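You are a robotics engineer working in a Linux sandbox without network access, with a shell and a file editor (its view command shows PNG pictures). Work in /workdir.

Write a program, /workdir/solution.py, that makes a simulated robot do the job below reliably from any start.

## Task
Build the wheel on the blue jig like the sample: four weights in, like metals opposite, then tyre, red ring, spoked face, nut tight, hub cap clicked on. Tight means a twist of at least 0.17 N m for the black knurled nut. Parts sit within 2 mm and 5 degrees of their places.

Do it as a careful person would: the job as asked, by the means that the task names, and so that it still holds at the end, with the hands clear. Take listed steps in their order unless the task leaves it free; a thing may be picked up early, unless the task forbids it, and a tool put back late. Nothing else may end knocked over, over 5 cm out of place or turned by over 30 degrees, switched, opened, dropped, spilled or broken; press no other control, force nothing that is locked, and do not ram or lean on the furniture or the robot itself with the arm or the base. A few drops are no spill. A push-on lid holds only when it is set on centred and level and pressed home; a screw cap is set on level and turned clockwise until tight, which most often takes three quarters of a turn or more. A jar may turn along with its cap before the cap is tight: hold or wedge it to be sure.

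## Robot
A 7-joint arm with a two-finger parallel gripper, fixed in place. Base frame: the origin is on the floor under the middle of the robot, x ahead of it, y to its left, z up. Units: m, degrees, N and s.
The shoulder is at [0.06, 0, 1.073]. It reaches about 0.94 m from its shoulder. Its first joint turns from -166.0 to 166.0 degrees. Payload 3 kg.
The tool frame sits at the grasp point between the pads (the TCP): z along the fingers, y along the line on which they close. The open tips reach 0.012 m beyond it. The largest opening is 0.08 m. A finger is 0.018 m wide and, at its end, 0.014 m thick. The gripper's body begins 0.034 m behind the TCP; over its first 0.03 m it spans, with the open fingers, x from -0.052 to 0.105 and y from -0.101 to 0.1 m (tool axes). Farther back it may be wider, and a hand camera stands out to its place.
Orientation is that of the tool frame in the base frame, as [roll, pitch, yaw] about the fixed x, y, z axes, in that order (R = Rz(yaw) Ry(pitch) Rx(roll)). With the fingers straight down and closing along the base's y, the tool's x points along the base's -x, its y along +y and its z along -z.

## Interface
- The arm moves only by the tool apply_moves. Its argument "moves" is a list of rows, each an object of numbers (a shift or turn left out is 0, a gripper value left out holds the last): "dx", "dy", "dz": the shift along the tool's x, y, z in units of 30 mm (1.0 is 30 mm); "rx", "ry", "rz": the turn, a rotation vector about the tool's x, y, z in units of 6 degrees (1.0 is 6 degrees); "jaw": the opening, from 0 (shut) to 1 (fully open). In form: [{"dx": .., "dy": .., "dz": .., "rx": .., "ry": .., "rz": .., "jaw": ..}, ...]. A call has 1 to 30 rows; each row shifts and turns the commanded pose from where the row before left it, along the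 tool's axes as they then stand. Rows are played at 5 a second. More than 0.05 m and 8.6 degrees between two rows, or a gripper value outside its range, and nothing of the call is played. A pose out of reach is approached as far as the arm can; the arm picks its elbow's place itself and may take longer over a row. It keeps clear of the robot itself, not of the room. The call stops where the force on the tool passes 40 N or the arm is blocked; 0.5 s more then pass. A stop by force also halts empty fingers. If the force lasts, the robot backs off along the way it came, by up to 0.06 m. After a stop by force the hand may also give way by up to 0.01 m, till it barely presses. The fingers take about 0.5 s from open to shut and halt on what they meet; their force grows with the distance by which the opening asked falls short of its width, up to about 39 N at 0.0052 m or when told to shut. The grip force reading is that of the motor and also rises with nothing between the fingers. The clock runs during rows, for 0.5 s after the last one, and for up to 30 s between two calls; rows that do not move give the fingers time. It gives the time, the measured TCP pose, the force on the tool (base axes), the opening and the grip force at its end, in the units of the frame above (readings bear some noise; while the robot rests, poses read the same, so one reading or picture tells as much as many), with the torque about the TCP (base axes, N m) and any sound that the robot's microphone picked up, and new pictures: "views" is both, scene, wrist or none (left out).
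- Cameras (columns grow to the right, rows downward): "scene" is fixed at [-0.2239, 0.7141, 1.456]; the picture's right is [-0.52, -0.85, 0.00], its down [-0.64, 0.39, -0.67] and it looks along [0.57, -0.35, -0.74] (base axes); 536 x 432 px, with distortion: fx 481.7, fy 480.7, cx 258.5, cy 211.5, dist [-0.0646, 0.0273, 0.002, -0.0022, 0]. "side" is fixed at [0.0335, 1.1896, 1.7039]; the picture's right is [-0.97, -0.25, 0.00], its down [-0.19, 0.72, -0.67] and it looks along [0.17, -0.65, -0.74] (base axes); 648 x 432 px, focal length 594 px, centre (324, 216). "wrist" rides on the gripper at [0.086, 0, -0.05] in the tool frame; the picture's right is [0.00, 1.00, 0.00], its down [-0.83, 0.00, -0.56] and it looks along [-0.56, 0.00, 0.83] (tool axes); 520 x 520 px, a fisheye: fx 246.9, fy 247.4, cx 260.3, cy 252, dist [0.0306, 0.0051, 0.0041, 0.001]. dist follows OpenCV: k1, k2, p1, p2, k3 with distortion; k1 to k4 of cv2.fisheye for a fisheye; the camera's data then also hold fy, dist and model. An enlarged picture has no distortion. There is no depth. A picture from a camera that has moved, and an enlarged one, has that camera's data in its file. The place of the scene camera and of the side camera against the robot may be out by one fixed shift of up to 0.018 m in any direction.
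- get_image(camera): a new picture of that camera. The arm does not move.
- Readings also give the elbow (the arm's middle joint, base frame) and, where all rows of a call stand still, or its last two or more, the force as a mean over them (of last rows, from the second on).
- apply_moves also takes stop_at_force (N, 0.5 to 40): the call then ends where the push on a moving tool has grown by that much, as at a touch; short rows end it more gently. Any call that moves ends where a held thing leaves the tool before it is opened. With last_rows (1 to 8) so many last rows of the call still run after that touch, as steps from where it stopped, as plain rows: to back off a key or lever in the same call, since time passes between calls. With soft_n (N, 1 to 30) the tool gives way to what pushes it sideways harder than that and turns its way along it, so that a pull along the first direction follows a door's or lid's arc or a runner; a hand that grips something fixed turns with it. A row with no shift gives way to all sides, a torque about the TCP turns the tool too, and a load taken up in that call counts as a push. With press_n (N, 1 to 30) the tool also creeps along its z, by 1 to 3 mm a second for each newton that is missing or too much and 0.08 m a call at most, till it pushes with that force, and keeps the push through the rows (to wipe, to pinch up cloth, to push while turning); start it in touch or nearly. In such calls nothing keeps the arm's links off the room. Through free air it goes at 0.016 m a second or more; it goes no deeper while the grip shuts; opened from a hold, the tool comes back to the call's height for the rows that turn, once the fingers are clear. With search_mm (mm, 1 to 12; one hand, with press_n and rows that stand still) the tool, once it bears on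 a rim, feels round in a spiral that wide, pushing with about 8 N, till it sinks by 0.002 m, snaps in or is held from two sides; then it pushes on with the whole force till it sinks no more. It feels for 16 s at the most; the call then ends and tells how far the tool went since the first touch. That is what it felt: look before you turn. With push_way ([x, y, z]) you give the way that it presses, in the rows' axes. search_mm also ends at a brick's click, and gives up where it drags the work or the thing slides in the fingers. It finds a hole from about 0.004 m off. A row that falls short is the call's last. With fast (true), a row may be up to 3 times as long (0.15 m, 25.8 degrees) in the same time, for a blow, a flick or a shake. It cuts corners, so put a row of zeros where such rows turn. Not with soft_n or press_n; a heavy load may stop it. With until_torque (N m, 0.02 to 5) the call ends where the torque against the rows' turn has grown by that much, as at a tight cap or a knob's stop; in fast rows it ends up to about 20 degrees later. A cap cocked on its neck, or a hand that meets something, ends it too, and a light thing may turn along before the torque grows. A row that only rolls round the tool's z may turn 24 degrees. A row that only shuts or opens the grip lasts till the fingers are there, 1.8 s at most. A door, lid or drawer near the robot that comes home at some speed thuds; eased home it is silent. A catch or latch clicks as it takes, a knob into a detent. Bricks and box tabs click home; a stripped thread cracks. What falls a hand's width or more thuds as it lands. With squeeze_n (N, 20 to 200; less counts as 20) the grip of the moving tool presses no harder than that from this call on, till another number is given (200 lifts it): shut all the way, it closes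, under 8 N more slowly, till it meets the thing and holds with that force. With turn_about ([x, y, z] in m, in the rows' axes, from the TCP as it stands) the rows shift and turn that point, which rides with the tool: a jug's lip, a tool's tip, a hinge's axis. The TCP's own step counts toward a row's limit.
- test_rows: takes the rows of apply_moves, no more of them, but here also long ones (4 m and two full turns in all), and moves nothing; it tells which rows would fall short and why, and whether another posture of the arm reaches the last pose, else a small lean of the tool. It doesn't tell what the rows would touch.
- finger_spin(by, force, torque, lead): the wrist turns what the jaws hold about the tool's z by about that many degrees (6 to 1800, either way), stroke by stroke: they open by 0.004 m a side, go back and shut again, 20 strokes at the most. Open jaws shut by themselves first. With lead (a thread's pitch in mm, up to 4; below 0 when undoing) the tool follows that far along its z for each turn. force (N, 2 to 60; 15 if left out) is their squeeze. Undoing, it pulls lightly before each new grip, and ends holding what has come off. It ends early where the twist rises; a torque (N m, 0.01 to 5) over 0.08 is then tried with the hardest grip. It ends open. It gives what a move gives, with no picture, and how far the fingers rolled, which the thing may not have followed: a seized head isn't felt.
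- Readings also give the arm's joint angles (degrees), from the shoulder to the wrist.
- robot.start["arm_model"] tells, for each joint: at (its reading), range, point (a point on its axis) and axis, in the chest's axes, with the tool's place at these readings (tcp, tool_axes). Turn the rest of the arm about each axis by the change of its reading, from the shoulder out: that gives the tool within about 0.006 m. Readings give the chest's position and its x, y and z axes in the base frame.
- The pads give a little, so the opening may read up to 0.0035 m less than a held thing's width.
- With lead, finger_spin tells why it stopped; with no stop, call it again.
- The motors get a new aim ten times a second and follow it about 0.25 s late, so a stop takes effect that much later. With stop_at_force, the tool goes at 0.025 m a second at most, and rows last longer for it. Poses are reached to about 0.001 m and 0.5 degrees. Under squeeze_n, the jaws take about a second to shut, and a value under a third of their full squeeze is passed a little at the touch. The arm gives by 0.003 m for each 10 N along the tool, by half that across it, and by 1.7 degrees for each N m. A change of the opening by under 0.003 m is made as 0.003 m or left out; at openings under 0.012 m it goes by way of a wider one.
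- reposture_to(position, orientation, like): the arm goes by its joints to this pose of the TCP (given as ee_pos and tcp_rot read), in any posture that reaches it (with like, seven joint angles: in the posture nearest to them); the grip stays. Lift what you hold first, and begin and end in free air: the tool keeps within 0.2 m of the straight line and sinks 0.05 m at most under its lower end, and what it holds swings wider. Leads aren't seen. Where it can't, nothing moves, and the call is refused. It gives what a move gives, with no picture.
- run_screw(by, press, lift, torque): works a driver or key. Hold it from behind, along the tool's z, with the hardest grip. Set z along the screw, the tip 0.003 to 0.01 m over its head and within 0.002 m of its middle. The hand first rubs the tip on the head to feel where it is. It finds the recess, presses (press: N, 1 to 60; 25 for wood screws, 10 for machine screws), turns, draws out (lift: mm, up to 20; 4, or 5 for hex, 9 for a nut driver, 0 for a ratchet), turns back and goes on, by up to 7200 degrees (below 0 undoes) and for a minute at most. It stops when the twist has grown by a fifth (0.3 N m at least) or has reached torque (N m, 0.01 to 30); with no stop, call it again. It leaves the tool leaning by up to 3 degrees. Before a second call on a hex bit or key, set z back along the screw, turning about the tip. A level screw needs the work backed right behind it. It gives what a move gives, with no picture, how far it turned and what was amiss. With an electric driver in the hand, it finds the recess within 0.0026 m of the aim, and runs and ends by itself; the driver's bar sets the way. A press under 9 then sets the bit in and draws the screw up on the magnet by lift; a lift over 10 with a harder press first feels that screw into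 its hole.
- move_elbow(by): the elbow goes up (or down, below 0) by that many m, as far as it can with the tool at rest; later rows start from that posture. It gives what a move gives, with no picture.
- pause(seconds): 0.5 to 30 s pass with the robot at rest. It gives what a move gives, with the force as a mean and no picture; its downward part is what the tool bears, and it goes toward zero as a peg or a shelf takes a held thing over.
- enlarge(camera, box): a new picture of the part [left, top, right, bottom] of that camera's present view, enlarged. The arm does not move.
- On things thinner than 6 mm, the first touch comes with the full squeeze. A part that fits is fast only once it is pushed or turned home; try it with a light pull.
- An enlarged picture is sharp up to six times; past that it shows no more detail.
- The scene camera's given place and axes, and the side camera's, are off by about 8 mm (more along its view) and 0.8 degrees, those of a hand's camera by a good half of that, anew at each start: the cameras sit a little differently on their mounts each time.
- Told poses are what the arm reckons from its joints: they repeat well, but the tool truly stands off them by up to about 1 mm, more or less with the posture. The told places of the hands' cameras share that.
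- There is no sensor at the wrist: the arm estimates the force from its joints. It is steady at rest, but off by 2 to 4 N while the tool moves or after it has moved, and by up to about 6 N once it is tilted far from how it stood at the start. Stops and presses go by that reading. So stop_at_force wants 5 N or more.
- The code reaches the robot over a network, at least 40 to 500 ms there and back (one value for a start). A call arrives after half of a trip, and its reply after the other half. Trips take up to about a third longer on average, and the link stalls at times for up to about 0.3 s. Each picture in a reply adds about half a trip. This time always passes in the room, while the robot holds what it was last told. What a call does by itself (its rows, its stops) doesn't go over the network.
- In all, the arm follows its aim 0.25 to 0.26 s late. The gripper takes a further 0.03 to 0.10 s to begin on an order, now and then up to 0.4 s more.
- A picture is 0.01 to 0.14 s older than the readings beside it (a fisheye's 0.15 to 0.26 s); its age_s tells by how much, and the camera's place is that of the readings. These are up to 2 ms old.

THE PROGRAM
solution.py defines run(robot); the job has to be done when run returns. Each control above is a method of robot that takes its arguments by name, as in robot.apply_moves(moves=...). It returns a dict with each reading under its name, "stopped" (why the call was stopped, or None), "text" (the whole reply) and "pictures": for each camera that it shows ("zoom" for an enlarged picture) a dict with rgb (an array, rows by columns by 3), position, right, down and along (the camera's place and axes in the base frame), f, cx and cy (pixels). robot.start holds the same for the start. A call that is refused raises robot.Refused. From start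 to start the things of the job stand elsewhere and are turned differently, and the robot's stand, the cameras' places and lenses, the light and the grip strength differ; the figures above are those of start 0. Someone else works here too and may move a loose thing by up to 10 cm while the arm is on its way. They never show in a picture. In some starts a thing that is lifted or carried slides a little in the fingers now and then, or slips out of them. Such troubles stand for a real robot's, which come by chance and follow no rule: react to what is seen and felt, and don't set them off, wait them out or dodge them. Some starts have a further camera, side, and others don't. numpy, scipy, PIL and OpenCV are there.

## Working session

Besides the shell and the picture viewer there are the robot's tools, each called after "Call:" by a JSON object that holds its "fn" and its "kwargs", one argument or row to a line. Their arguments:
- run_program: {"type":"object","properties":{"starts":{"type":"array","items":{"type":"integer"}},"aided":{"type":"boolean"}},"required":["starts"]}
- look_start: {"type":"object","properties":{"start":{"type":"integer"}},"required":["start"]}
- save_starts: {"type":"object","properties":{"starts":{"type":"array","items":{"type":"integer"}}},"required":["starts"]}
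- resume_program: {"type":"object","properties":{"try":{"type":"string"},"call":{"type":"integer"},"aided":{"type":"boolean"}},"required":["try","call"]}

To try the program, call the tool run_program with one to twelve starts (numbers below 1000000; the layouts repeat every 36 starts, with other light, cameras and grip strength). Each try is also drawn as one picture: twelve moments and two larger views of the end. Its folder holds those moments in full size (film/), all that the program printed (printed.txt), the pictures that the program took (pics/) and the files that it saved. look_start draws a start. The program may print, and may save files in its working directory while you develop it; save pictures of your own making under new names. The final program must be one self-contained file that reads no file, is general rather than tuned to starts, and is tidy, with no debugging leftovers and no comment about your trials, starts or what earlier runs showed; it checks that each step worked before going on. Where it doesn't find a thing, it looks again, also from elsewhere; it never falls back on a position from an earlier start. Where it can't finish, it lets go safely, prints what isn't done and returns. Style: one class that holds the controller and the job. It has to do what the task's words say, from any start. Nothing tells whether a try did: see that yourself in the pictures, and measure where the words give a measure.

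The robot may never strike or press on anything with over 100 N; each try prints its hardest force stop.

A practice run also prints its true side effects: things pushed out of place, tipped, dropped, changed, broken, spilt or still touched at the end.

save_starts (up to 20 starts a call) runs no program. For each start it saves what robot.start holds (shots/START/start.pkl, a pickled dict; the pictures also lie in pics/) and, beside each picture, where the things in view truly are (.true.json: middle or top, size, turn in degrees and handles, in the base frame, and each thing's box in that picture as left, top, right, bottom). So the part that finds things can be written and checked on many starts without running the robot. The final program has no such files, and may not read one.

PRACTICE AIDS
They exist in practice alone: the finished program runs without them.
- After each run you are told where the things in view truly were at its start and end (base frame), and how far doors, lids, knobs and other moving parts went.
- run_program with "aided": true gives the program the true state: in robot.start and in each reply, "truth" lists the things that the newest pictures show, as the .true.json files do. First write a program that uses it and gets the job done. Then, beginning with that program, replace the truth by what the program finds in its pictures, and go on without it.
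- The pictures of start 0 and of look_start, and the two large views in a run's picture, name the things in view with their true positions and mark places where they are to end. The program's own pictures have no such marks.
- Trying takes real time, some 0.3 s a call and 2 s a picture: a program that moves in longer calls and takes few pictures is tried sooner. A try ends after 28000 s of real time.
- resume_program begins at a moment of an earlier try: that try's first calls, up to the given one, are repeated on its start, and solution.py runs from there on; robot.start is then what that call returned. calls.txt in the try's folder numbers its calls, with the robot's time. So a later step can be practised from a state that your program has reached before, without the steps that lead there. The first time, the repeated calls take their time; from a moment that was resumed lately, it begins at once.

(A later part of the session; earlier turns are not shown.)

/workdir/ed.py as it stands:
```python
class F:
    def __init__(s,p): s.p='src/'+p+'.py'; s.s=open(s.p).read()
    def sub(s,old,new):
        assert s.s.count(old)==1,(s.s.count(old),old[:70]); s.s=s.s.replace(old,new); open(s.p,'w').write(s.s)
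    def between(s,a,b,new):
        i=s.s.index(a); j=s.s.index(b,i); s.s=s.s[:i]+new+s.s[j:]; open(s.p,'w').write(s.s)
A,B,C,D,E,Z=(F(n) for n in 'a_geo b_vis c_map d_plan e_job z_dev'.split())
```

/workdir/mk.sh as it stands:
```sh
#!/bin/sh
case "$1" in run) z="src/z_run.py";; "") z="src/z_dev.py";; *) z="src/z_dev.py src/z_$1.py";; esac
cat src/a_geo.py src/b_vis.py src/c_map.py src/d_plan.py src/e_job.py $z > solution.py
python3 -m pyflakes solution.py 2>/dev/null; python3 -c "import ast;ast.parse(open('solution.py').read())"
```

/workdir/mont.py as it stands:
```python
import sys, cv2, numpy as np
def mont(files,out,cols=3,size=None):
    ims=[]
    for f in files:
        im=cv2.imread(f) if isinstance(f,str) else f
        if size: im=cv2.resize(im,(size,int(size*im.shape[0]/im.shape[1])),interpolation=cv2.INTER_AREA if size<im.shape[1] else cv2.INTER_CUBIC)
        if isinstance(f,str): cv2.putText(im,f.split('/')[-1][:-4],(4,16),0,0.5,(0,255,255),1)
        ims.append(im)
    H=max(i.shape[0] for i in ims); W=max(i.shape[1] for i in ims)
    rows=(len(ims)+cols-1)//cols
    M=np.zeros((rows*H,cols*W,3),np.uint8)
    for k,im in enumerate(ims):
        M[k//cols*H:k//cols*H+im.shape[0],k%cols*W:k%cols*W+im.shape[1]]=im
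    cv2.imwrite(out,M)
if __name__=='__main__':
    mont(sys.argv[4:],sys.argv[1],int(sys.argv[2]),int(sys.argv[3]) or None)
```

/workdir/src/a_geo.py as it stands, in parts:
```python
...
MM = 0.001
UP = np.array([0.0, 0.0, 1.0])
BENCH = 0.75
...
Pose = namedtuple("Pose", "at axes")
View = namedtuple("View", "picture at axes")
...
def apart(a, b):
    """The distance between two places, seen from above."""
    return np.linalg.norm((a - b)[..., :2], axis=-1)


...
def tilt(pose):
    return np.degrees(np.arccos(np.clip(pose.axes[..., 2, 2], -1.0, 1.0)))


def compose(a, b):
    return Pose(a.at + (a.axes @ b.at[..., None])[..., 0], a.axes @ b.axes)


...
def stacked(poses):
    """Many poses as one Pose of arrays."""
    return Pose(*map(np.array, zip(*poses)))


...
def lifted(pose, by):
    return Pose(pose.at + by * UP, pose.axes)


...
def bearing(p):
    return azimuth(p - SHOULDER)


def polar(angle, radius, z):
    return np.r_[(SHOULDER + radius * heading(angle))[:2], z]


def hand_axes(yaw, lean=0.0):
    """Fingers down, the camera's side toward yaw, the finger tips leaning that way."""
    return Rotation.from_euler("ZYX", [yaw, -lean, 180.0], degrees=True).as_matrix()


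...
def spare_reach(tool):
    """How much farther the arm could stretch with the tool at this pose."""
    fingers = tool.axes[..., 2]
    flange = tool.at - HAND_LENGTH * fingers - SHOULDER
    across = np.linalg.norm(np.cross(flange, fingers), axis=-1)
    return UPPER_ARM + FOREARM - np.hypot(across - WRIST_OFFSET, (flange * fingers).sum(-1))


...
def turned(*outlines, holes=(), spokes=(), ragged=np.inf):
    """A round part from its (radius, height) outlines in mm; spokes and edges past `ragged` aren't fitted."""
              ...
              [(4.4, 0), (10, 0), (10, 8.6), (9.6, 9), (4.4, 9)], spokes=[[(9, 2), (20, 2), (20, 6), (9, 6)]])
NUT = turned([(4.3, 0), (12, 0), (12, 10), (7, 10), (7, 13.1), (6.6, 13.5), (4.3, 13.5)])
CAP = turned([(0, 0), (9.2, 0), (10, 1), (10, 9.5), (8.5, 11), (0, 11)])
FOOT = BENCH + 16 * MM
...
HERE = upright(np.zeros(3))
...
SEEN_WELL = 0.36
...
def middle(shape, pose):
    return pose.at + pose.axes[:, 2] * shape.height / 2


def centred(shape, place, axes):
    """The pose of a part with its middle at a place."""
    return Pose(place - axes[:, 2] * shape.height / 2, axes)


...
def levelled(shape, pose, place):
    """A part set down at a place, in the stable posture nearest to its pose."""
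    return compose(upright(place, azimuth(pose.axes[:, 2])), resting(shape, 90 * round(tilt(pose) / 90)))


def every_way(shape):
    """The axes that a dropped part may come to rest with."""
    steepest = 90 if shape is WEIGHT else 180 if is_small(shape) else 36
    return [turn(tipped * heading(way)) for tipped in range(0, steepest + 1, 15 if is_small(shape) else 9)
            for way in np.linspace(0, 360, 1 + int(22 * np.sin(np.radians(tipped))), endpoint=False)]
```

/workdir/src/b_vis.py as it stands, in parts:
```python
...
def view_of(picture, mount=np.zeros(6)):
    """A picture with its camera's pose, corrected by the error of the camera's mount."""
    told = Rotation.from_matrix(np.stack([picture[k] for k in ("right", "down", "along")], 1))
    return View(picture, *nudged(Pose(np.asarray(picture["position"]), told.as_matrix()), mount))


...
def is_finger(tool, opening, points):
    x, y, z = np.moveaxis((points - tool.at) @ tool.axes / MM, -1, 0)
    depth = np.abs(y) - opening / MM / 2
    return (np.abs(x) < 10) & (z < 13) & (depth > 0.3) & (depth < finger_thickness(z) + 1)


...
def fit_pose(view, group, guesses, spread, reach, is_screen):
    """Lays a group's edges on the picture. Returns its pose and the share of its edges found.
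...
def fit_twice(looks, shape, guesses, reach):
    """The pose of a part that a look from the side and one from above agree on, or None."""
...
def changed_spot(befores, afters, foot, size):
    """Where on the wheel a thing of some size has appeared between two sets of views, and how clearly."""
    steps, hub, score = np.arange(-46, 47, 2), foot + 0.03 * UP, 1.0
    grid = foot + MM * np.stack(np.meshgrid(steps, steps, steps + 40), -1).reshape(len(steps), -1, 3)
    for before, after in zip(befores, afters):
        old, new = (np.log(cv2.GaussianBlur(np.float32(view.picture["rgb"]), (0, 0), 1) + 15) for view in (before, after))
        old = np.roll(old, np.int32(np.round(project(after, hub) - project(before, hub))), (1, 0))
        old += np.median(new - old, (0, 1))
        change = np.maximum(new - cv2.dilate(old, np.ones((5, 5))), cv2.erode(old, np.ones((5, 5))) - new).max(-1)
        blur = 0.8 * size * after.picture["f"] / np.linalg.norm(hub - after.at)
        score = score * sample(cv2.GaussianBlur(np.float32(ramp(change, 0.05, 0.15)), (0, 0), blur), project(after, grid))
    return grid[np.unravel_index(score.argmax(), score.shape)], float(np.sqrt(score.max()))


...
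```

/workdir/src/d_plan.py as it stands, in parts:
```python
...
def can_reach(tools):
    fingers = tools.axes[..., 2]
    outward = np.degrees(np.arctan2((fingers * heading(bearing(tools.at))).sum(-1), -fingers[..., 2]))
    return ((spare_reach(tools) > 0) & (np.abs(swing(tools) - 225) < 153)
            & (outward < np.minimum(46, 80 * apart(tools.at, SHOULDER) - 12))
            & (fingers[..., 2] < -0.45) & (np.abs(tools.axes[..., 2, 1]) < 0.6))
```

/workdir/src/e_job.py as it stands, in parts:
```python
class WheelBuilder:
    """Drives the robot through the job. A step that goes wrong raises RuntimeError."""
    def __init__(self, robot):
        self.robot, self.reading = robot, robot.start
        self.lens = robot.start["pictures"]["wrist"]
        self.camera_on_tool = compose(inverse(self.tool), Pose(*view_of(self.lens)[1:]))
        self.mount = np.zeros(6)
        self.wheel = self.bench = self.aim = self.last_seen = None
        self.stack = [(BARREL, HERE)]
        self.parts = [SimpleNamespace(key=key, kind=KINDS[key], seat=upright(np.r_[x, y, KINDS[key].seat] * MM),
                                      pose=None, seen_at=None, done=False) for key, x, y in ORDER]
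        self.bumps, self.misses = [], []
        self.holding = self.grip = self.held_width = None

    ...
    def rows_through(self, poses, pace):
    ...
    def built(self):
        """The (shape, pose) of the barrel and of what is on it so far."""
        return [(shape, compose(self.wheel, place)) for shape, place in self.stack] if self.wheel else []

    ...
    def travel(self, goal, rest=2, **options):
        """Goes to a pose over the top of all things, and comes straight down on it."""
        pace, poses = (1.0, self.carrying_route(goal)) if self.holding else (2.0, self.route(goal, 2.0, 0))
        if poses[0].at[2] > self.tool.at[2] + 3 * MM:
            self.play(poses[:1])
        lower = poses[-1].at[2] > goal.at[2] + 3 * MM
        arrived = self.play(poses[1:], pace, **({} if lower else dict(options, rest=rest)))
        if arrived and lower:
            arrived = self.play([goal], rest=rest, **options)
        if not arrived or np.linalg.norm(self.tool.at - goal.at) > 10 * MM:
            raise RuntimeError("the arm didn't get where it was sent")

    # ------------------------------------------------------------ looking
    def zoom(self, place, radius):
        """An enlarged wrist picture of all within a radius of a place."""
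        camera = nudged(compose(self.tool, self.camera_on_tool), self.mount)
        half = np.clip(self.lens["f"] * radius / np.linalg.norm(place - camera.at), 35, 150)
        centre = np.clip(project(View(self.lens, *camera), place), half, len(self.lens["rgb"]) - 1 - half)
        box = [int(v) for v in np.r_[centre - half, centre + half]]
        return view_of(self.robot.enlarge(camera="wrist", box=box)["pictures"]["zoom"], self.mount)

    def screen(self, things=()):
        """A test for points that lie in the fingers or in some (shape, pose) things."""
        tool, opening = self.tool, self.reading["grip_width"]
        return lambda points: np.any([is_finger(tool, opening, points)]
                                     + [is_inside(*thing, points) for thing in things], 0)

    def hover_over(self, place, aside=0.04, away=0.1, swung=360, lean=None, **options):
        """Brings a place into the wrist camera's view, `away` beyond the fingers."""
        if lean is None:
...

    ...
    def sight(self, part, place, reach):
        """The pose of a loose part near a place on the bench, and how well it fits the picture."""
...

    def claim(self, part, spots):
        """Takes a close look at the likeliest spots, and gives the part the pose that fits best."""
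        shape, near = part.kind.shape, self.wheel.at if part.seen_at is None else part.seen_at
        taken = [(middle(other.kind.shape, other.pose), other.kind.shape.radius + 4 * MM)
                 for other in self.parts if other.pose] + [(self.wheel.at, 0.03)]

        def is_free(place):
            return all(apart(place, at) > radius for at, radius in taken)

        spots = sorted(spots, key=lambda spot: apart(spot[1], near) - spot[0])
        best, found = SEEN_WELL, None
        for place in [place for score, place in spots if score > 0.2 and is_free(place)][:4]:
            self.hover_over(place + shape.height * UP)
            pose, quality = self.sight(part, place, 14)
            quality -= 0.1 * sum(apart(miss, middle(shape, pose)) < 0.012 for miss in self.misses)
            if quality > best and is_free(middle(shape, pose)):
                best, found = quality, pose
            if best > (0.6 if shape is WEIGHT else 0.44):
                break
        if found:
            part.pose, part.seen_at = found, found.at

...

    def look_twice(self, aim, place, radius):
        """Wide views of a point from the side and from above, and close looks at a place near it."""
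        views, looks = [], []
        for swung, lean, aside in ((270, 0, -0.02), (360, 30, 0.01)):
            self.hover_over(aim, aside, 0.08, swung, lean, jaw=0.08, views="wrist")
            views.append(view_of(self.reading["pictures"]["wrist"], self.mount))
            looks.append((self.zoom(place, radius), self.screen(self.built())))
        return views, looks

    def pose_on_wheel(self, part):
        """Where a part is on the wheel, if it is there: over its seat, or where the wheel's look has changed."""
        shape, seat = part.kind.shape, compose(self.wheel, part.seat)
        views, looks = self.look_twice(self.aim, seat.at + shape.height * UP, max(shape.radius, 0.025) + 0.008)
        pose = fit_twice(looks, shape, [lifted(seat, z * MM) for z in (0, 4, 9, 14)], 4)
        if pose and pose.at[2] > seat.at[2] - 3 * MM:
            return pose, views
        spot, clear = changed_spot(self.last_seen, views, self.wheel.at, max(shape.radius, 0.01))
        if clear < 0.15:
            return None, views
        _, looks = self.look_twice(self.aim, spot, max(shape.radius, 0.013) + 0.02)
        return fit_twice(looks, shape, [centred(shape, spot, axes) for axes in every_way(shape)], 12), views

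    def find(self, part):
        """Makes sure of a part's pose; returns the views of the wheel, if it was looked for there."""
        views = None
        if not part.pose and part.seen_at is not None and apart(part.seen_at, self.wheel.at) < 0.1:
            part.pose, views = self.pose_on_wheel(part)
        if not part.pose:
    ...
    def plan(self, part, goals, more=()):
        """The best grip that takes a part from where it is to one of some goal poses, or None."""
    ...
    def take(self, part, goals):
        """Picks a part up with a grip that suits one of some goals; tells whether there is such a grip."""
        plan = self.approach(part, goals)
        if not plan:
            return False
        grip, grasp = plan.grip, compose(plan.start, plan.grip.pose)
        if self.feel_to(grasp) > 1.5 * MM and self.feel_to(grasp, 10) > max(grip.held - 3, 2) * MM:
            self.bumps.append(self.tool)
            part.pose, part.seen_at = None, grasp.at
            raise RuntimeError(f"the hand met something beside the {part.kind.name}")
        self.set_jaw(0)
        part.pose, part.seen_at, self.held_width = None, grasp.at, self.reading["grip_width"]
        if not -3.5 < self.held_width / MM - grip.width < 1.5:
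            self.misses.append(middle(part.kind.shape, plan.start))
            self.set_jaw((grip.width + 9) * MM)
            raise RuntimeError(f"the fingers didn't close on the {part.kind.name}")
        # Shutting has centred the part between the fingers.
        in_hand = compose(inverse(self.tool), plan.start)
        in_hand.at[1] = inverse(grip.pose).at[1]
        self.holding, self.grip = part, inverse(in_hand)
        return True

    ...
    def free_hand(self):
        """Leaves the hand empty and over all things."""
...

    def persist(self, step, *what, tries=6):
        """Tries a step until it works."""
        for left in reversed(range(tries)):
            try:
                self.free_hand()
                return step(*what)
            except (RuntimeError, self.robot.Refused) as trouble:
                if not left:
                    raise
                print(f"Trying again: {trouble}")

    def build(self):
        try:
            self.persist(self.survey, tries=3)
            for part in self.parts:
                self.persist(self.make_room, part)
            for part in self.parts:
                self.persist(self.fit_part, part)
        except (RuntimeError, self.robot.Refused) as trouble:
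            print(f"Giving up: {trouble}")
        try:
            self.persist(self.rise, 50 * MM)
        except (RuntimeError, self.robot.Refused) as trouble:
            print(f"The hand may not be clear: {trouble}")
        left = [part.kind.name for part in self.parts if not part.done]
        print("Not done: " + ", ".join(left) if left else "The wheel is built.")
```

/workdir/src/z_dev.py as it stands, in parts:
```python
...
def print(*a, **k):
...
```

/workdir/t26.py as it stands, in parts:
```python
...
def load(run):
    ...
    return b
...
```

```bash
cd /workdir && cat > t32.py <<'E'
exec(open('t26.py').read().rsplit('\nif __name__')[0])
import glob
def loadf(f):
    d=pickle.load(open(f,'rb')); pic=dict(d['pic'],rgb=cv2.imdecode(d['pic']['rgb'],1)); v=View(pic,*d['cam'])
    tool=Pose(*d['tool']); return d,v,(lambda p: is_finger(tool,d['opening'],p))
if __name__=='__main__':
    N2=turned([(4.3, 0), (8.5, 0), (8.5, 2), (12, 2), (12, 10), (7, 10), (7, 13.1), (6.6, 13.5), (4.3, 13.5)])
    N3=turned([(4.3, 0), (8.5, 0), (8.5, 2), (12, 2), (12, 10), (7, 10), (7, 13.1), (6.6, 13.5), (4.3, 13.5)],ragged=11)
    for run in sys.argv[1:]:
        for f in sorted(glob.glob(f'runs/{run}/f[0-9]*.pkl')):
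            d,v,scr=loadf(f)
            if len(d['group'])==1 and abs(d['group'][0][0]-NUT.height)<1e-6 and d['q']>0.25:
                g=[Pose(*d['pose'])]; out=[]
                for sh in (NUT,N2):
                    p,q=fit_pose(v,[(sh,HERE)],g,d['spread'],3,scr); out.append(f'{q:.2f} {np.round((p.at-g[0].at)/MM,1)}')
                print(f[-22:],f"t{tilt(g[0]):.0f} was {d['q']:.2f}",*out)
E
python3 t32.py 024_start113 023_start69 021_start62 | cut -c1-110
```

```text
/024_start113/f008.pkl t0 was 0.57 0.57 [ 0.  0. -0.] 0.57 [ 0.  0. -0.]
/024_start113/f014.pkl t1 was 0.59 0.59 [-0. -0. -0.] 0.58 [0.  0.  0.1]
/024_start113/f015.pkl t0 was 0.53 0.52 [0.3 0.1 0.2] 0.54 [0.3 0.1 0.2]
/024_start113/f016.pkl t1 was 0.55 0.55 [ 0. -0.  0.] 0.56 [0.1 0.  0.1]
/024_start113/f017.pkl t1 was 0.63 0.63 [-0.   0.  -0.1] 0.62 [-0.   0.  -0.1]
/024_start113/f018.pkl t1 was 0.56 0.57 [0.1 0.  0.1] 0.56 [-0.1 -0.  -0.1]
/024_start113/f019.pkl t0 was 0.65 0.65 [ 0. -0.  0.] 0.65 [ 0. -0.  0.]
/024_start113/f020.pkl t0 was 0.51 0.51 [-0. -0.  0.] 0.51 [-0. -0.  0.]
/024_start113/f021.pkl t82 was 0.63 0.64 [0. 0. 0.] 0.64 [0. 0. 0.]
/024_start113/f022.pkl t82 was 0.68 0.68 [ 0. -0.  0.] 0.68 [ 0. -0.  0.]
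/024_start113/f024.pkl t89 was 0.53 0.54 [-0.  0. -0.] 0.53 [0.6 0.2 0.9]
/024_start113/f025.pkl t90 was 0.61 0.58 [-0.   0.4 -2.9] 0.71 [-0.4  0.4  0.4]
/024_start113/f026.pkl t172 was 0.60 0.59 [0.  0.  0.3] 0.66 [-0.1 -0.1 -1.6]
/024_start113/f027.pkl t172 was 0.60 0.60 [0. 0. 0.] 0.56 [-0.2 -0.1 -0.2]
/024_start113/f029.pkl t179 was 0.41 0.42 [1.9 0.6 2.1] 0.49 [1.  0.3 1.3]
/024_start113/f030.pkl t178 was 0.51 0.50 [0.  0.  0.5] 0.51 [-0.2  0.2 -0.1]
/024_start113/f031.pkl t98 was 0.53 0.53 [0.1 0.1 0. ] 0.62 [-1.3 -1.2 -0. ]
/024_start113/f032.pkl t98 was 0.49 0.49 [0. 0. 0.] 0.58 [-1.4 -1.3 -0. ]
/024_start113/f033.pkl t98 was 0.49 0.49 [0. 0. 0.] 0.58 [-1.4 -1.3 -0. ]
/024_start113/f035.pkl t89 was 0.39 0.39 [-0.  0.  0.] 0.41 [0.1 0.  0.1]
/024_start113/f036.pkl t92 was 0.58 0.58 [0.  0.  0.1] 0.69 [ 0.2 -0.5 -0.9]
/024_start113/f037.pkl t8 was 0.68 0.68 [-0.  0. -0.] 0.68 [-0.  0. -0.]
/024_start113/f038.pkl t8 was 0.69 0.68 [ 0.  -0.   0.1] 0.68 [ 0.  -0.   0.1]
/024_start113/f039.pkl t1 was 0.62 0.62 [-0.  0.  0.] 0.62 [-0.  0.  0.]
/024_start113/f040.pkl t1 was 0.60 0.59 [-0.1  0.  -0.1] 0.57 [ 0.3 -0.1  0.3]
/024_start113/f041.pkl t0 was 0.65 0.65 [0. 0. 0.] 0.65 [0. 0. 0.]
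s/023_start69/f008.pkl t0 was 0.50 0.50 [-0.  -0.   0.1] 0.48 [ 0.   0.1 -0.1]
s/023_start69/f017.pkl t1 was 0.44 0.44 [-0. -0. -0.] 0.44 [-0. -0.  0.]
s/023_start69/f031.pkl t105 was 0.38 0.38 [0.3 1.8 0.3] 0.26 [ 1.9  0.4 -1.5]
s/023_start69/f046.pkl t106 was 0.28 0.25 [-3.  -1.2  0.9] 0.19 [-3.2 -1.1  0.2]
s/023_start69/f060.pkl t107 was 0.27 0.21 [ 0.7  0.5 -0.4] 0.21 [ 0.6  0.5 -0.6]
s/023_start69/f074.pkl t105 was 0.28 0.33 [0.6 2.5 1.2] 0.30 [0.6 2.5 1.2]
s/021_start62/f008.pkl t0 was 0.60 0.60 [-0.   0.  -0.2] 0.60 [-0.   0.  -0.2]
s/021_start62/f052.pkl t0 was 0.49 0.48 [-0.  -0.1 -0. ] 0.45 [0.  0.  0.1]
s/021_start62/f053.pkl t2 was 0.39 0.41 [0.1 0.1 0.2] 0.38 [0.1 0.2 0.4]
s/021_start62/f055.pkl t2 was 0.50 0.47 [-0.2  0.  -0.6] 0.47 [-0.2  0.  -0.6]
s/021_start62/f056.pkl t0 was 0.46 0.47 [-0.1  0.3 -0.3] 0.48 [-0.2  0.4 -0.4]
```

```bash
cd /workdir && cat > src/z_reach.py <<'E'


def run(robot):
    b = WheelBuilder(robot); out = []
    for r in (0.48, 0.55, 0.62, 0.69, 0.76):
        for sw in (90, 135, 180, 225, 270, 300, 330, 360):
            b.travel(Pose(polar(40, r, 0.95), hand_axes(40 + sw, 0)))
            for lean in (-39, -30, 30, 40, 50, 57):
                goal = Pose(polar(40, r, 0.77), hand_axes(40 + sw, lean))
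                rows = b.rows_through([lifted(goal, 0.06), goal], 1.0)
                try: t = robot.test_rows(moves=rows)['text']
                except robot.Refused as e: t = 'REFUSED ' + str(e)
                out.append((r, sw, lean, len(rows), t))
    pickle.dump(out, open('reach.pkl', 'wb'))
E
sh mk.sh reach
```

```text
(no output)
```

Call:
{"fn": "run_program", "kwargs": {
  "starts": [115],
  "aided": true
}}

```text
start 115: the program ran to its end; ended at 172 s after 280 calls; force stops 0; side effects: none; picture: runs/026_start115/film.png
truly, at the start (base frame, m): brass wheel weight middle [0.262, 0.622, 0.763], turned -35.0 degrees; brass wheel weight middle [0.309, 0.514, 0.763], turned -66.0 degrees; steel wheel weight middle [0.153, 0.599, 0.763], turned -16.0 degrees; steel wheel weight middle [0.284, 0.711, 0.763], turned 2.0 degrees; knobbly crawler tyre middle [0.387, 0.562, 0.768], turned -7.0 degrees; red bead ring middle [0.232, 0.528, 0.754], turned 97.0 degrees; spoked wheel face middle [0.219, 0.688, 0.754], turned -47.0 degrees; black knurled nut middle [0.346, 0.659, 0.757], turned 2.0 degrees; yellow hub cap middle [0.408, 0.66, 0.755], turned 84.0 degrees
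truly, at the end (base frame, m): brass wheel weight middle [0.262, 0.622, 0.763], turned -35.0 degrees; brass wheel weight middle [0.309, 0.514, 0.763], turned -66.0 degrees; steel wheel weight middle [0.153, 0.599, 0.763], turned -16.0 degrees; steel wheel weight middle [0.284, 0.711, 0.763], turned 2.0 degrees; knobbly crawler tyre middle [0.387, 0.562, 0.768], turned -7.0 degrees; red bead ring middle [0.232, 0.528, 0.754], turned 97.0 degrees; spoked wheel face middle [0.219, 0.688, 0.754], turned -47.0 degrees; black knurled nut middle [0.346, 0.659, 0.757], turned 2.0 degrees; yellow hub cap middle [0.408, 0.66, 0.755], turned 84.0 degrees; sample sign middle [0.66, 0.625, 0.763], turned 0.0 degrees; finished sample wheel middle [0.66, 0.72, 0.788], turned 0.0 degrees; grey rim barrel middle [0.495, 0.67, 0.799], turned 0.0 degrees; parts scale tare button middle [0.655, 0.834, 0.769], slid to -0.0 (shut 0.0, open 0.002); wooden weight block middle [0.357, 0.708, 0.756], turned 0.0 degrees
truly, parts that move: parts scale tare button slides from 0 (shut) to 2 (open) mm: -0 at the start, -0 to -0 on the way, -0 at the end
```

```bash
cd /workdir && cat > t33.py <<'E'
import pickle,re,collections
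out=pickle.load(open('runs/026_start115/reach.pkl','rb'))
c=collections.Counter(re.sub(r'[-\d.]+','#',t)[:200] for *_,t in out)
for k,v in c.most_common(8): print(v,k)
print(out[5][-1]); print([t for *_,t in out if 'short' in t][0])
E
python3 t33.py
```

```text
207 every row is in reach
7 would fall short: row #, #, #, # (row #: the arm is stretched; short by # m and # degrees; no clear posture reaches the last pose from here; it does with the tool turned by [#, #, #] degrees about the
5 would fall short: row #, #, #, #, # (row #: the arm is stretched; short by # m and # degrees; no clear posture reaches the last pose from here)
4 would fall short: row #, #, # (row #: the arm is stretched; short by # m and # degrees; no clear posture reaches the last pose from here; it does with the tool turned by [#, #, #] degrees about the ba
4 would fall short: row #, #, #, #, #, # (row #: the arm is stretched; short by # m and # degrees; no clear posture reaches the last pose from here)
4 would fall short: row #, #, #, #, #, #, # (row #: the arm is stretched; short by # m and # degrees; no clear posture reaches the last pose from here)
2 would fall short: row #, #, #, #, #, #, #, # (row #: the arm is stretched; short by # m and # degrees; no clear posture reaches the last pose from here)
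1 would fall short: row # (row #: joint # at its end (# is at the shoulder); short by # m and # degrees; no clear posture reaches the last pose from here; it does with the tool turned by [#, #, #] degre
every row is in reach
would fall short: row 9 (row 9: joint 5 at its end (1 is at the shoulder); short by 0.017 m and 0.0 degrees; no clear posture reaches the last pose from here; it does with the tool turned by [7.0, 6.0, 11.0] degrees about the base axes)
```

```bash
cd /workdir && cat > t33.py <<'E'
exec(open('t26.py').read().rsplit('\nif __name__')[0])
import re
out=pickle.load(open('runs/026_start115/reach.pkl','rb'))
for r,sw,lean,n,t in out:
    goal=Pose(polar(40, r, 0.77), hand_axes(40 + sw, lean)); ok=can_reach(stacked([goal]))[0]; real='short' not in t
    if ok and not real: print('BAD',r,sw,lean,t[16:150])
    if real and not ok and abs(goal.axes[2,1])<0.6 and spare_reach(goal)>0: print('  unused',r,sw,lean)
E
python3 t33.py; grep -n "robot's body" runs/024_start115/log.txt | head -3 | cut -c1-300; grep "plan" runs/024_start115/log.txt | head -5
```

```text
  unused 0.48 135 -39
  unused 0.48 180 -39
  unused 0.48 180 -30
  unused 0.48 225 -39
  unused 0.48 300 50
  unused 0.48 300 57
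  unused 0.48 330 30
  unused 0.48 330 40
  unused 0.48 330 50
  unused 0.48 330 57
  unused 0.48 360 30
  unused 0.48 360 40
  unused 0.55 180 -39
  unused 0.55 300 57
  unused 0.55 330 40
  unused 0.55 330 50
  unused 0.55 330 57
  unused 0.55 360 40
  unused 0.55 360 50
  unused 0.62 180 -39
  unused 0.62 330 50
  unused 0.62 330 57
  unused 0.62 360 40
  unused 0.62 360 50
  unused 0.69 330 50
  unused 0.69 330 57
  unused 0.69 360 50
  unused 0.69 360 57
  unused 0.76 330 57
  unused 0.76 360 50
  unused 0.76 360 57
   plan nut  -> cost 1 w 24 held 5.8 lean 0>0 roll 0 sw 293>300 tilt 0>0
   plan nut  -> cost 45 w 24 held 7.5 lean 51>-31 roll 0 sw 300>295 tilt 0>82
    if not b.take(part, goals): log('no plan'); break
    plan = self.approach(part, goals)
    self.travel(self.over(compose(plan.start, plan.grip.pose)), jaw=(plan.grip.width + 9) * MM)
```

```bash
cd /workdir && tail -8 runs/024_start115/calls.txt | cut -c1-400; tail -22 runs/024_start115/log.txt | grep -v '^      fit' | cut -c1-250; cat runs/025_start115/printed.txt | cut -c1-900
```

```text
63 121.3 s apply_moves
64 123.3 s apply_moves
65 123.7 s enlarge
66 126.6 s apply_moves
67 127.1 s enlarge
68 129.8 s apply_moves
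69 130.3 s enlarge
70 139.4 s apply_moves
STATE nut (0,) TRUE [-434.2  -42.5   -8.9] t0 err [-1.3 -0.2 -0.2] fit (0, array([ 1.2, -0.2, -0.1])) f23
   plan nut  -> cost 45 w 24 held 7.5 lean 51>-31 roll 0 sw 300>295 tilt 0>82
Traceback (most recent call last):
  File "solution.py", line 1537, in run
    if not b.take(part, goals): log('no plan'); break
           ~~~~~~^^^^^^^^^^^^^
  File "solution.py", line 1142, in take
    plan = self.approach(part, goals)
  File "solution.py", line 1126, in approach
    self.travel(self.over(compose(plan.start, plan.grip.pose)), jaw=(plan.grip.width + 9) * MM)
    ~~~~~~~~~~~^^^^^^^^^^^^^^^^^^^^^^^^^^^^^^^^^^^^^^^^^^^^^^^^^^^^^^^^^^^^^^^^^^^^^^^^^^^^^^^^
  File "solution.py", line 875, in travel
    raise RuntimeError("the arm didn't get where it was sent")
RuntimeError: the arm didn't get where it was sent
PRINT goals)
  File "solution.py", line 1126, in approach
    self.travel(self.over(compose(plan.start, plan.grip.pose)), jaw=(plan.grip.width + 9) * MM)
    ~~~~~~~~~~~^^^^^^^^^^^^^^^^^^^^^^^^^^^^^^^^^^^^^^^^^^^^^^^^^^^^^^^^^^^^^^^^^^^^^^^^^^^^^^^^
  File "solution.py", line 875, in travel
    raise RuntimeError("the arm didn't get where it was sent")
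RuntimeError: the arm didn't get where it was sent

clock: 139.4
ee_pos: [0.0574, 0.5991, 0.8165]
tcp_rot: [-179.9, -39.3, 62.8]
ft_force: [1.6, -0.6, -0.8]
torque: [0.05, 0.06, 0.0]
grip_width: 0.0333
grip_force: 0.1
joint angles: [117.5, 39.5, -13.3, 125.5, 57.0, -22.7, -193.3]
elbow: [-0.0448, 0.2422, 1.2659]
out of reach, approached as far as the arm can: row 3 (row 3: the arm would meet the robot's body; short by 0.007 m and 10.0 degrees)
joints allow a turn about the tool's z of: [330.0, 0.0]
chest position: [0.0, 0.0, 1.073]
chest axes: [[1.0, 0.0, 0.0], [0.0, 1.0, 0.0], [0.0, 0.0, 1.0]]
```

```bash
cd /workdir && cat > e1.py <<'E'
from ed import *
A.sub("NUT = turned([(4.3, 0), (12, 0), (12, 10),", "NUT = turned([(4.3, 0), (8.5, 0), (8.5, 2), (12, 2), (12, 10),")
A.sub("(8.5, 11), (0, 11)])", "(8.5, 11), (0, 11)], holes=[(0, 0, 7.1, 0)])")
A.sub('''def every_way(shape):''', '''def steadied(shape, pose):
    """A pose set level on the bench if it is nearly so."""
    level = levelled(shape, pose, np.r_[middle(shape, pose)[:2], BENCH])
    lean = np.radians(abs(tilt(level) - tilt(pose))) * max(shape.radius, shape.height / 2)
    return level if lean < 1.5 * MM and abs(middle(shape, level)[2] - middle(shape, pose)[2]) < 2.5 * MM else pose


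def every_way(shape):''')
B.sub('''    steps, hub, score = np.arange(-46, 47, 2), foot + 0.03 * UP, 1.0
    grid = foot + MM * np.stack(np.meshgrid(steps, steps, steps + 40), -1).reshape(len(steps), -1, 3)
''', '''    steps, hub = np.arange(-44, 45, 2), foot + 0.03 * UP
    grid = foot + MM * np.stack(np.meshgrid(steps, steps, steps + 42), -1).reshape(len(steps), -1, 3)
    score = (apart(grid, foot) < 45 * MM) & (grid[..., 2] < foot[2] + 85 * MM - 0.6 * apart(grid, foot))
''')
E.sub("pose=None, seen_at=None, done=False)", "pose=None, seen_at=None, handled=False, done=False)\n                     ")
E.sub("done=False)\n                      for key", "done=False)\n                      for key") if False else None
E.sub('''    def claim(self, part, spots):''', '''    def look_twice(self, aim, place, radius):
        """Wide views of a point from the side and from above, and close looks at a place near it."""
        views, looks = [], []
        for swung, lean, aside in ((270, 0, -0.02), (360, 30, 0.01)):
            self.hover_over(aim, aside, 0.08, swung, lean, jaw=0.08, views="wrist")
            views.append(view_of(self.reading["pictures"]["wrist"], self.mount))
            looks.append((self.zoom(place, radius), self.screen(self.built())))
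        return views, looks

    def fallen_pose(self, shape, aim, spot):
        """The pose of a part that lies in any way with its middle near a spot, or None."""
        _, looks = self.look_twice(aim, spot, max(shape.radius, 0.013) + 0.02)
        return fit_twice(looks, shape, [centred(shape, spot, axes) for axes in every_way(shape)], 12)

    def examine(self, part, place):
        """Looks for a part at a place on the bench; one that has been handled may have tumbled."""
        shape = part.kind.shape
        self.hover_over(place + shape.height * UP)
        pose, quality = self.sight(part, place, 14)
        if part.handled and (quality < SEEN_WELL or part.key in ("nut", "cap")):
            spot = place + max(shape.height / 2, 10 * MM) * UP
            fallen = self.fallen_pose(shape, spot, spot)
            if fallen:
                return steadied(shape, fallen), 0.5
        return pose, quality

    def claim(self, part, spots):''')
E.sub('''            self.hover_over(place + shape.height * UP)
            pose, quality = self.sight(part, place, 14)
            quality -=''', '''            pose, quality = self.examine(part, place)
            quality -=''')
i = E.s.rindex("    def look_twice("); j = E.s.index("    def pose_on_wheel(")
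E.s = E.s[:i] + E.s[j:]
E.sub('''        if clear < 0.15:
            return None, views
        _, looks = self.look_twice(self.aim, spot, max(shape.radius, 0.013) + 0.02)
        return fit_twice(looks, shape, [centred(shape, spot, axes) for axes in every_way(shape)], 12), views
''', '''        return (self.fallen_pose(shape, self.aim, spot) if clear > 0.15 else None), views
''')
E.sub('''        grip, grasp = plan.grip, compose(plan.start, plan.grip.pose)
''', '''        grip, grasp, part.handled = plan.grip, compose(plan.start, plan.grip.pose), True
''')
E.sub('''        if not arrived or np.linalg.norm(self.tool.at - goal.at) > 10 * MM:
''', '''        if not arrived or np.linalg.norm(self.tool.at - goal.at) > 10 * MM:
            self.bumps.append(goal)
''')
E.between('''    def persist(self''', '''    def build(self''', '''    def straighten(self):
        """Brings the arm into a plain posture over the bench."""
        angle = bearing(self.tool.at)
        self.travel(Pose(polar(angle, 0.62, 0.95), hand_axes(angle + 270)))

    def persist(self, step, *what, tries=6):
        """Tries a step until it works."""
        for attempt in range(1, tries + 1):
            try:
                self.free_hand()
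                if attempt > 1:
                    self.straighten()
                return step(*what)
            except (RuntimeError, self.robot.Refused) as trouble:
                if attempt == tries:
                    raise
                print(f"Trying again: {trouble}")

''')
E
python3 e1.py && sed -n 12,16p src/e_job.py && sh mk.sh drop
```

```text
        self.stack = [(BARREL, HERE)]
        self.parts = [SimpleNamespace(key=key, kind=KINDS[key], seat=upright(np.r_[x, y, KINDS[key].seat] * MM),
                                      pose=None, seen_at=None, handled=False, done=False)
                      for key, x, y in ORDER]
        self.bumps, self.misses = [], []
```

Call:
{"fn": "run_program", "kwargs": {
  "starts": [116,117,118],
  "aided": true
}}

```text
start 116: the program ran to its end; ended at 920 s after 596 calls; force stops 0; side effects: none; picture: runs/027_start116/film.png
truly, at the start (base frame, m): brass wheel weight middle [0.21, 0.672, 0.763], turned -139.0 degrees; brass wheel weight middle [0.134, 0.513, 0.763], turned -141.0 degrees; steel wheel weight middle [0.187, 0.64, 0.763], turned 153.0 degrees; steel wheel weight middle [0.308, 0.708, 0.767], turned 0.0 degrees; knobbly crawler tyre middle [0.236, 0.543, 0.768], turned 10.0 degrees; red bead ring middle [0.064, 0.587, 0.754], turned -149.0 degrees; spoked wheel face middle [0.135, 0.705, 0.754], turned -25.0 degrees; black knurled nut middle [0.416, 0.745, 0.757], turned 15.0 degrees; yellow hub cap middle [0.427, 0.559, 0.755], turned -132.0 degrees; fresh cell middle [0.041, 0.8, 0.759], turned 0.0 degrees
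truly, at the end (base frame, m): brass wheel weight middle [0.411, 0.669, 0.794], turned -130.0 degrees; brass wheel weight middle [0.379, 0.671, 0.794], turned -166.0 degrees; steel wheel weight middle [0.393, 0.654, 0.794], turned 43.0 degrees; steel wheel weight middle [0.397, 0.686, 0.794], turned -43.0 degrees; knobbly crawler tyre middle [0.395, 0.67, 0.794], turned 9.0 degrees; red bead ring middle [0.395, 0.67, 0.812], turned -168.0 degrees; spoked wheel face middle [0.395, 0.67, 0.816], turned -103.0 degrees; black knurled nut middle [0.395, 0.67, 0.827], turned -127.0 degrees; yellow hub cap middle [0.291, 0.672, 0.755], turned -68.0 degrees; wooden weight block middle [0.258, 0.712, 0.756], turned -1.0 degrees; grey rim barrel middle [0.395, 0.67, 0.799], turned -5.0 degrees; steel parts dish middle [0.28, 0.835, 0.771], turned 0.0 degrees; fresh cell middle [0.098, 0.8, 0.759], turned 0.0 degrees; fresh cell middle [0.079, 0.8, 0.759], turned 0.0 degrees; cell tray middle [0.07, 0.8, 0.759], turned 0.0 degrees; fresh cell middle [0.06, 0.8, 0.759], turned 0.0 degrees
truly, parts that move: brake knob turns from -120 (shut) to 120 (open) degrees: -0 at the start, -0 to -0 on the way, -0 at the end; throttle rate knob turns from -120 (shut) to 120 (open) degrees: -0 at the start, -0 to -0 on the way, -0 at the end; parts scale tare button slides from 0 (shut) to 2 (open) mm: -0 at the start, -0 to -0 on the way, -0 at the end; card flap turns from -15 (shut) to 120 (open) degrees: -0 at the start, -0 to -0 on the way, -0 at the end
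Trying again: the nut slipped out of the fingers
Trying again: the brass weight slipped out of the fingers
Trying again: the brass weight slipped out of the fingers
Trying again: the steel weight slipped out of the fingers
Trying again: the steel weight slipped out of the fingers
Trying again: the tyre slipped out of the fingers
Trying again: the red ring slipped out of the fingers
Trying again: the red ring is no longer where it was
Trying again: the spoked face slipped out of the fingers
Trying again: the hub cap slipped out of the fingers
Trying again: the hand met something beside the hub cap
Trying again: the hand met something beside the hub cap
Trying again: the hand met something beside the hub cap
Trying again: the hand met something beside the hub cap
Giving up: the hand met something beside the hub cap
Not done: hub cap

start 117: the program ran to its end; ended at 168 s after 92 calls; force stops 0; side effects: none; picture: runs/027_start117/film.png
truly, at the start (base frame, m): brass wheel weight middle [0.288, 0.684, 0.763], turned 67.0 degrees; brass wheel weight middle [0.14, 0.593, 0.763], turned -170.0 degrees; steel wheel weight middle [0.199, 0.542, 0.763], turned 127.0 degrees; steel wheel weight middle [0.264, 0.655, 0.763], turned 100.0 degrees; knobbly crawler tyre middle [0.281, 0.568, 0.768], turned -2.0 degrees; red bead ring middle [0.014, 0.59, 0.754], turned -39.0 degrees; spoked wheel face middle [0.135, 0.669, 0.754], turned 22.0 degrees; black knurled nut middle [0.485, 0.616, 0.757], turned 148.0 degrees; yellow hub cap middle [0.368, 0.502, 0.755], turned 4.0 degrees
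truly, at the end (base frame, m): brass wheel weight middle [0.416, 0.666, 0.803], turned 26.0 degrees; brass wheel weight middle [0.14, 0.593, 0.763], turned -170.0 degrees; steel wheel weight middle [0.199, 0.542, 0.763], turned 127.0 degrees; steel wheel weight middle [0.264, 0.655, 0.763], turned 100.0 degrees; knobbly crawler tyre middle [0.281, 0.568, 0.768], turned -2.0 degrees; red bead ring middle [0.014, 0.59, 0.754], turned -39.0 degrees; spoked wheel face middle [0.135, 0.669, 0.754], turned 22.0 degrees; black knurled nut middle [0.485, 0.616, 0.757], turned 148.0 degrees; yellow hub cap middle [0.368, 0.502, 0.755], turned 4.0 degrees; grey rim barrel middle [0.395, 0.67, 0.799], turned 0.0 degrees; wooden weight block middle [0.257, 0.708, 0.756], turned 0.0 degrees; sample sign middle [0.56, 0.625, 0.763], turned 0.0 degrees; finished sample wheel middle [0.56, 0.72, 0.788], turned 0.0 degrees; steel parts dish middle [0.28, 0.835, 0.771], turned 0.0 degrees; fresh cell middle [0.098, 0.8, 0.759], turned 0.0 degrees; parts scale tare button middle [0.555, 0.834, 0.769], slid to -0.0 (shut 0.0, open 0.002)
truly, parts that move: brake knob turns from -120 (shut) to 120 (open) degrees: -0 at the start, -0 to -0 on the way, -0 at the end; throttle rate knob turns from -120 (shut) to 120 (open) degrees: -0 at the start, -0 to -0 on the way, -0 at the end; parts scale tare button slides from 0 (shut) to 2 (open) mm: -0 at the start, -0 to -0 on the way, -0 at the end
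Trying again: the brass weight slipped out of the fingers
Trying again: the hand can't get at the brass weight
Trying again: the hand can't get at the brass weight
Trying again: the hand can't get at the brass weight
Trying again: the hand can't get at the brass weight
Giving up: the hand can't get at the brass weight
Not done: brass weight, brass weight, steel weight, steel weight, tyre, red ring, spoked face, nut, hub cap

start 118: the program ran to its end; ended at 564 s after 426 calls; force stops 3, the hardest at 40 N; side effects: transmitter tipped; tx cell tipped; tx cell tipped; tx cell tipped; tx cell tipped; rim barrel tipped; picture: runs/027_start118/film.png
truly, at the start (base frame, m): brass wheel weight middle [0.276, 0.592, 0.763], turned 124.0 degrees; brass wheel weight middle [0.374, 0.592, 0.763], turned 101.0 degrees; steel wheel weight middle [0.203, 0.511, 0.763], turned 126.0 degrees; steel wheel weight middle [0.264, 0.445, 0.763], turned -81.0 degrees; knobbly crawler tyre middle [0.375, 0.511, 0.768], turned 2.0 degrees; red bead ring middle [0.268, 0.523, 0.754], turned 65.0 degrees; spoked wheel face middle [0.144, 0.508, 0.754], turned -114.0 degrees; black knurled nut middle [0.197, 0.595, 0.757], turned -16.0 degrees; yellow hub cap middle [0.564, 0.486, 0.755], turned -53.0 degrees
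truly, at the end (base frame, m): brass wheel weight middle [0.512, 0.669, 0.795], turned -29.0 degrees; brass wheel weight middle [0.534, 0.648, 0.786], turned -127.0 degrees; steel wheel weight middle [0.551, 0.671, 0.782], turned 177.0 degrees; steel wheel weight middle [0.518, 0.66, 0.776], turned 131.0 degrees; knobbly crawler tyre middle [0.554, 0.677, 0.8], turned -82.0 degrees; red bead ring middle [0.327, 0.6, 0.754], turned 60.0 degrees; spoked wheel face middle [0.144, 0.508, 0.754], turned -114.0 degrees; black knurled nut middle [0.197, 0.595, 0.757], turned -16.0 degrees; yellow hub cap middle [0.564, 0.486, 0.755], turned -53.0 degrees; grey rim barrel middle [0.525, 0.661, 0.791], turned -38.0 degrees; finished sample wheel middle [0.66, 0.67, 0.788], turned 0.0 degrees; sample sign middle [0.66, 0.575, 0.763], turned 0.0 degrees; wooden weight block middle [0.359, 0.666, 0.756], turned 0.0 degrees; parts scale tare button middle [0.655, 0.784, 0.769], slid to -0.0 (shut 0.0, open 0.002); steel parts dish middle [0.38, 0.785, 0.771], turned 0.0 degrees; parts scale middle [0.6, 0.87, 0.759], turned 0.0 degrees
truly, parts that move: brake knob turns from -120 (shut) to 120 (open) degrees: -0 at the start, -0 to -0 on the way, 0 at the end; top amber parts case right latch turns from 0 (shut) to 90 (open) degrees: -0 at the start, -0 to -0 on the way, -0 at the end; middle amber parts case right latch turns from 0 (shut) to 90 (open) degrees: -0 at the start, -0 to -0 on the way, -0 at the end; parts scale tare button slides from 0 (shut) to 2 (open) mm: -0 at the start, -0 to -0 on the way, -0 at the end; steering wheel turns from 0 (shut) to 35 (open) degrees: -0 at the start, -5.1 to -0 on the way, -5.1 at the end; card flap turns from -15 (shut) to 120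 (open) degrees: -0 at the start, -0 to 2 on the way, 2 at the end; steering rate knob turns from -120 (shut) to 120 (open) degrees: -0 at the start, -0 to -0 on the way, -0 at the end; throttle rate knob turns from -120 (shut) to 120 (open) degrees: -0 at the start, -0 to -0 on the way, -0 at the end
Trying again: the brass weight slipped out of the fingers
Trying again: the fingers didn't close on the brass weight
Trying again: the fingers didn't close on the brass weight
Trying again: the steel weight slipped out of the fingers
Trying again: the steel weight slipped out of the fingers
Trying again: the tyre slipped out of the fingers
Trying again: the tyre wasn't found
Trying again: the arm didn't get where it was sent
Trying again: the arm didn't get where it was sent
Trying again: the arm didn't get where it was sent
Giving up: the arm didn't get where it was sent
Not done: tyre, red ring, spoked face, nut, hub cap
```

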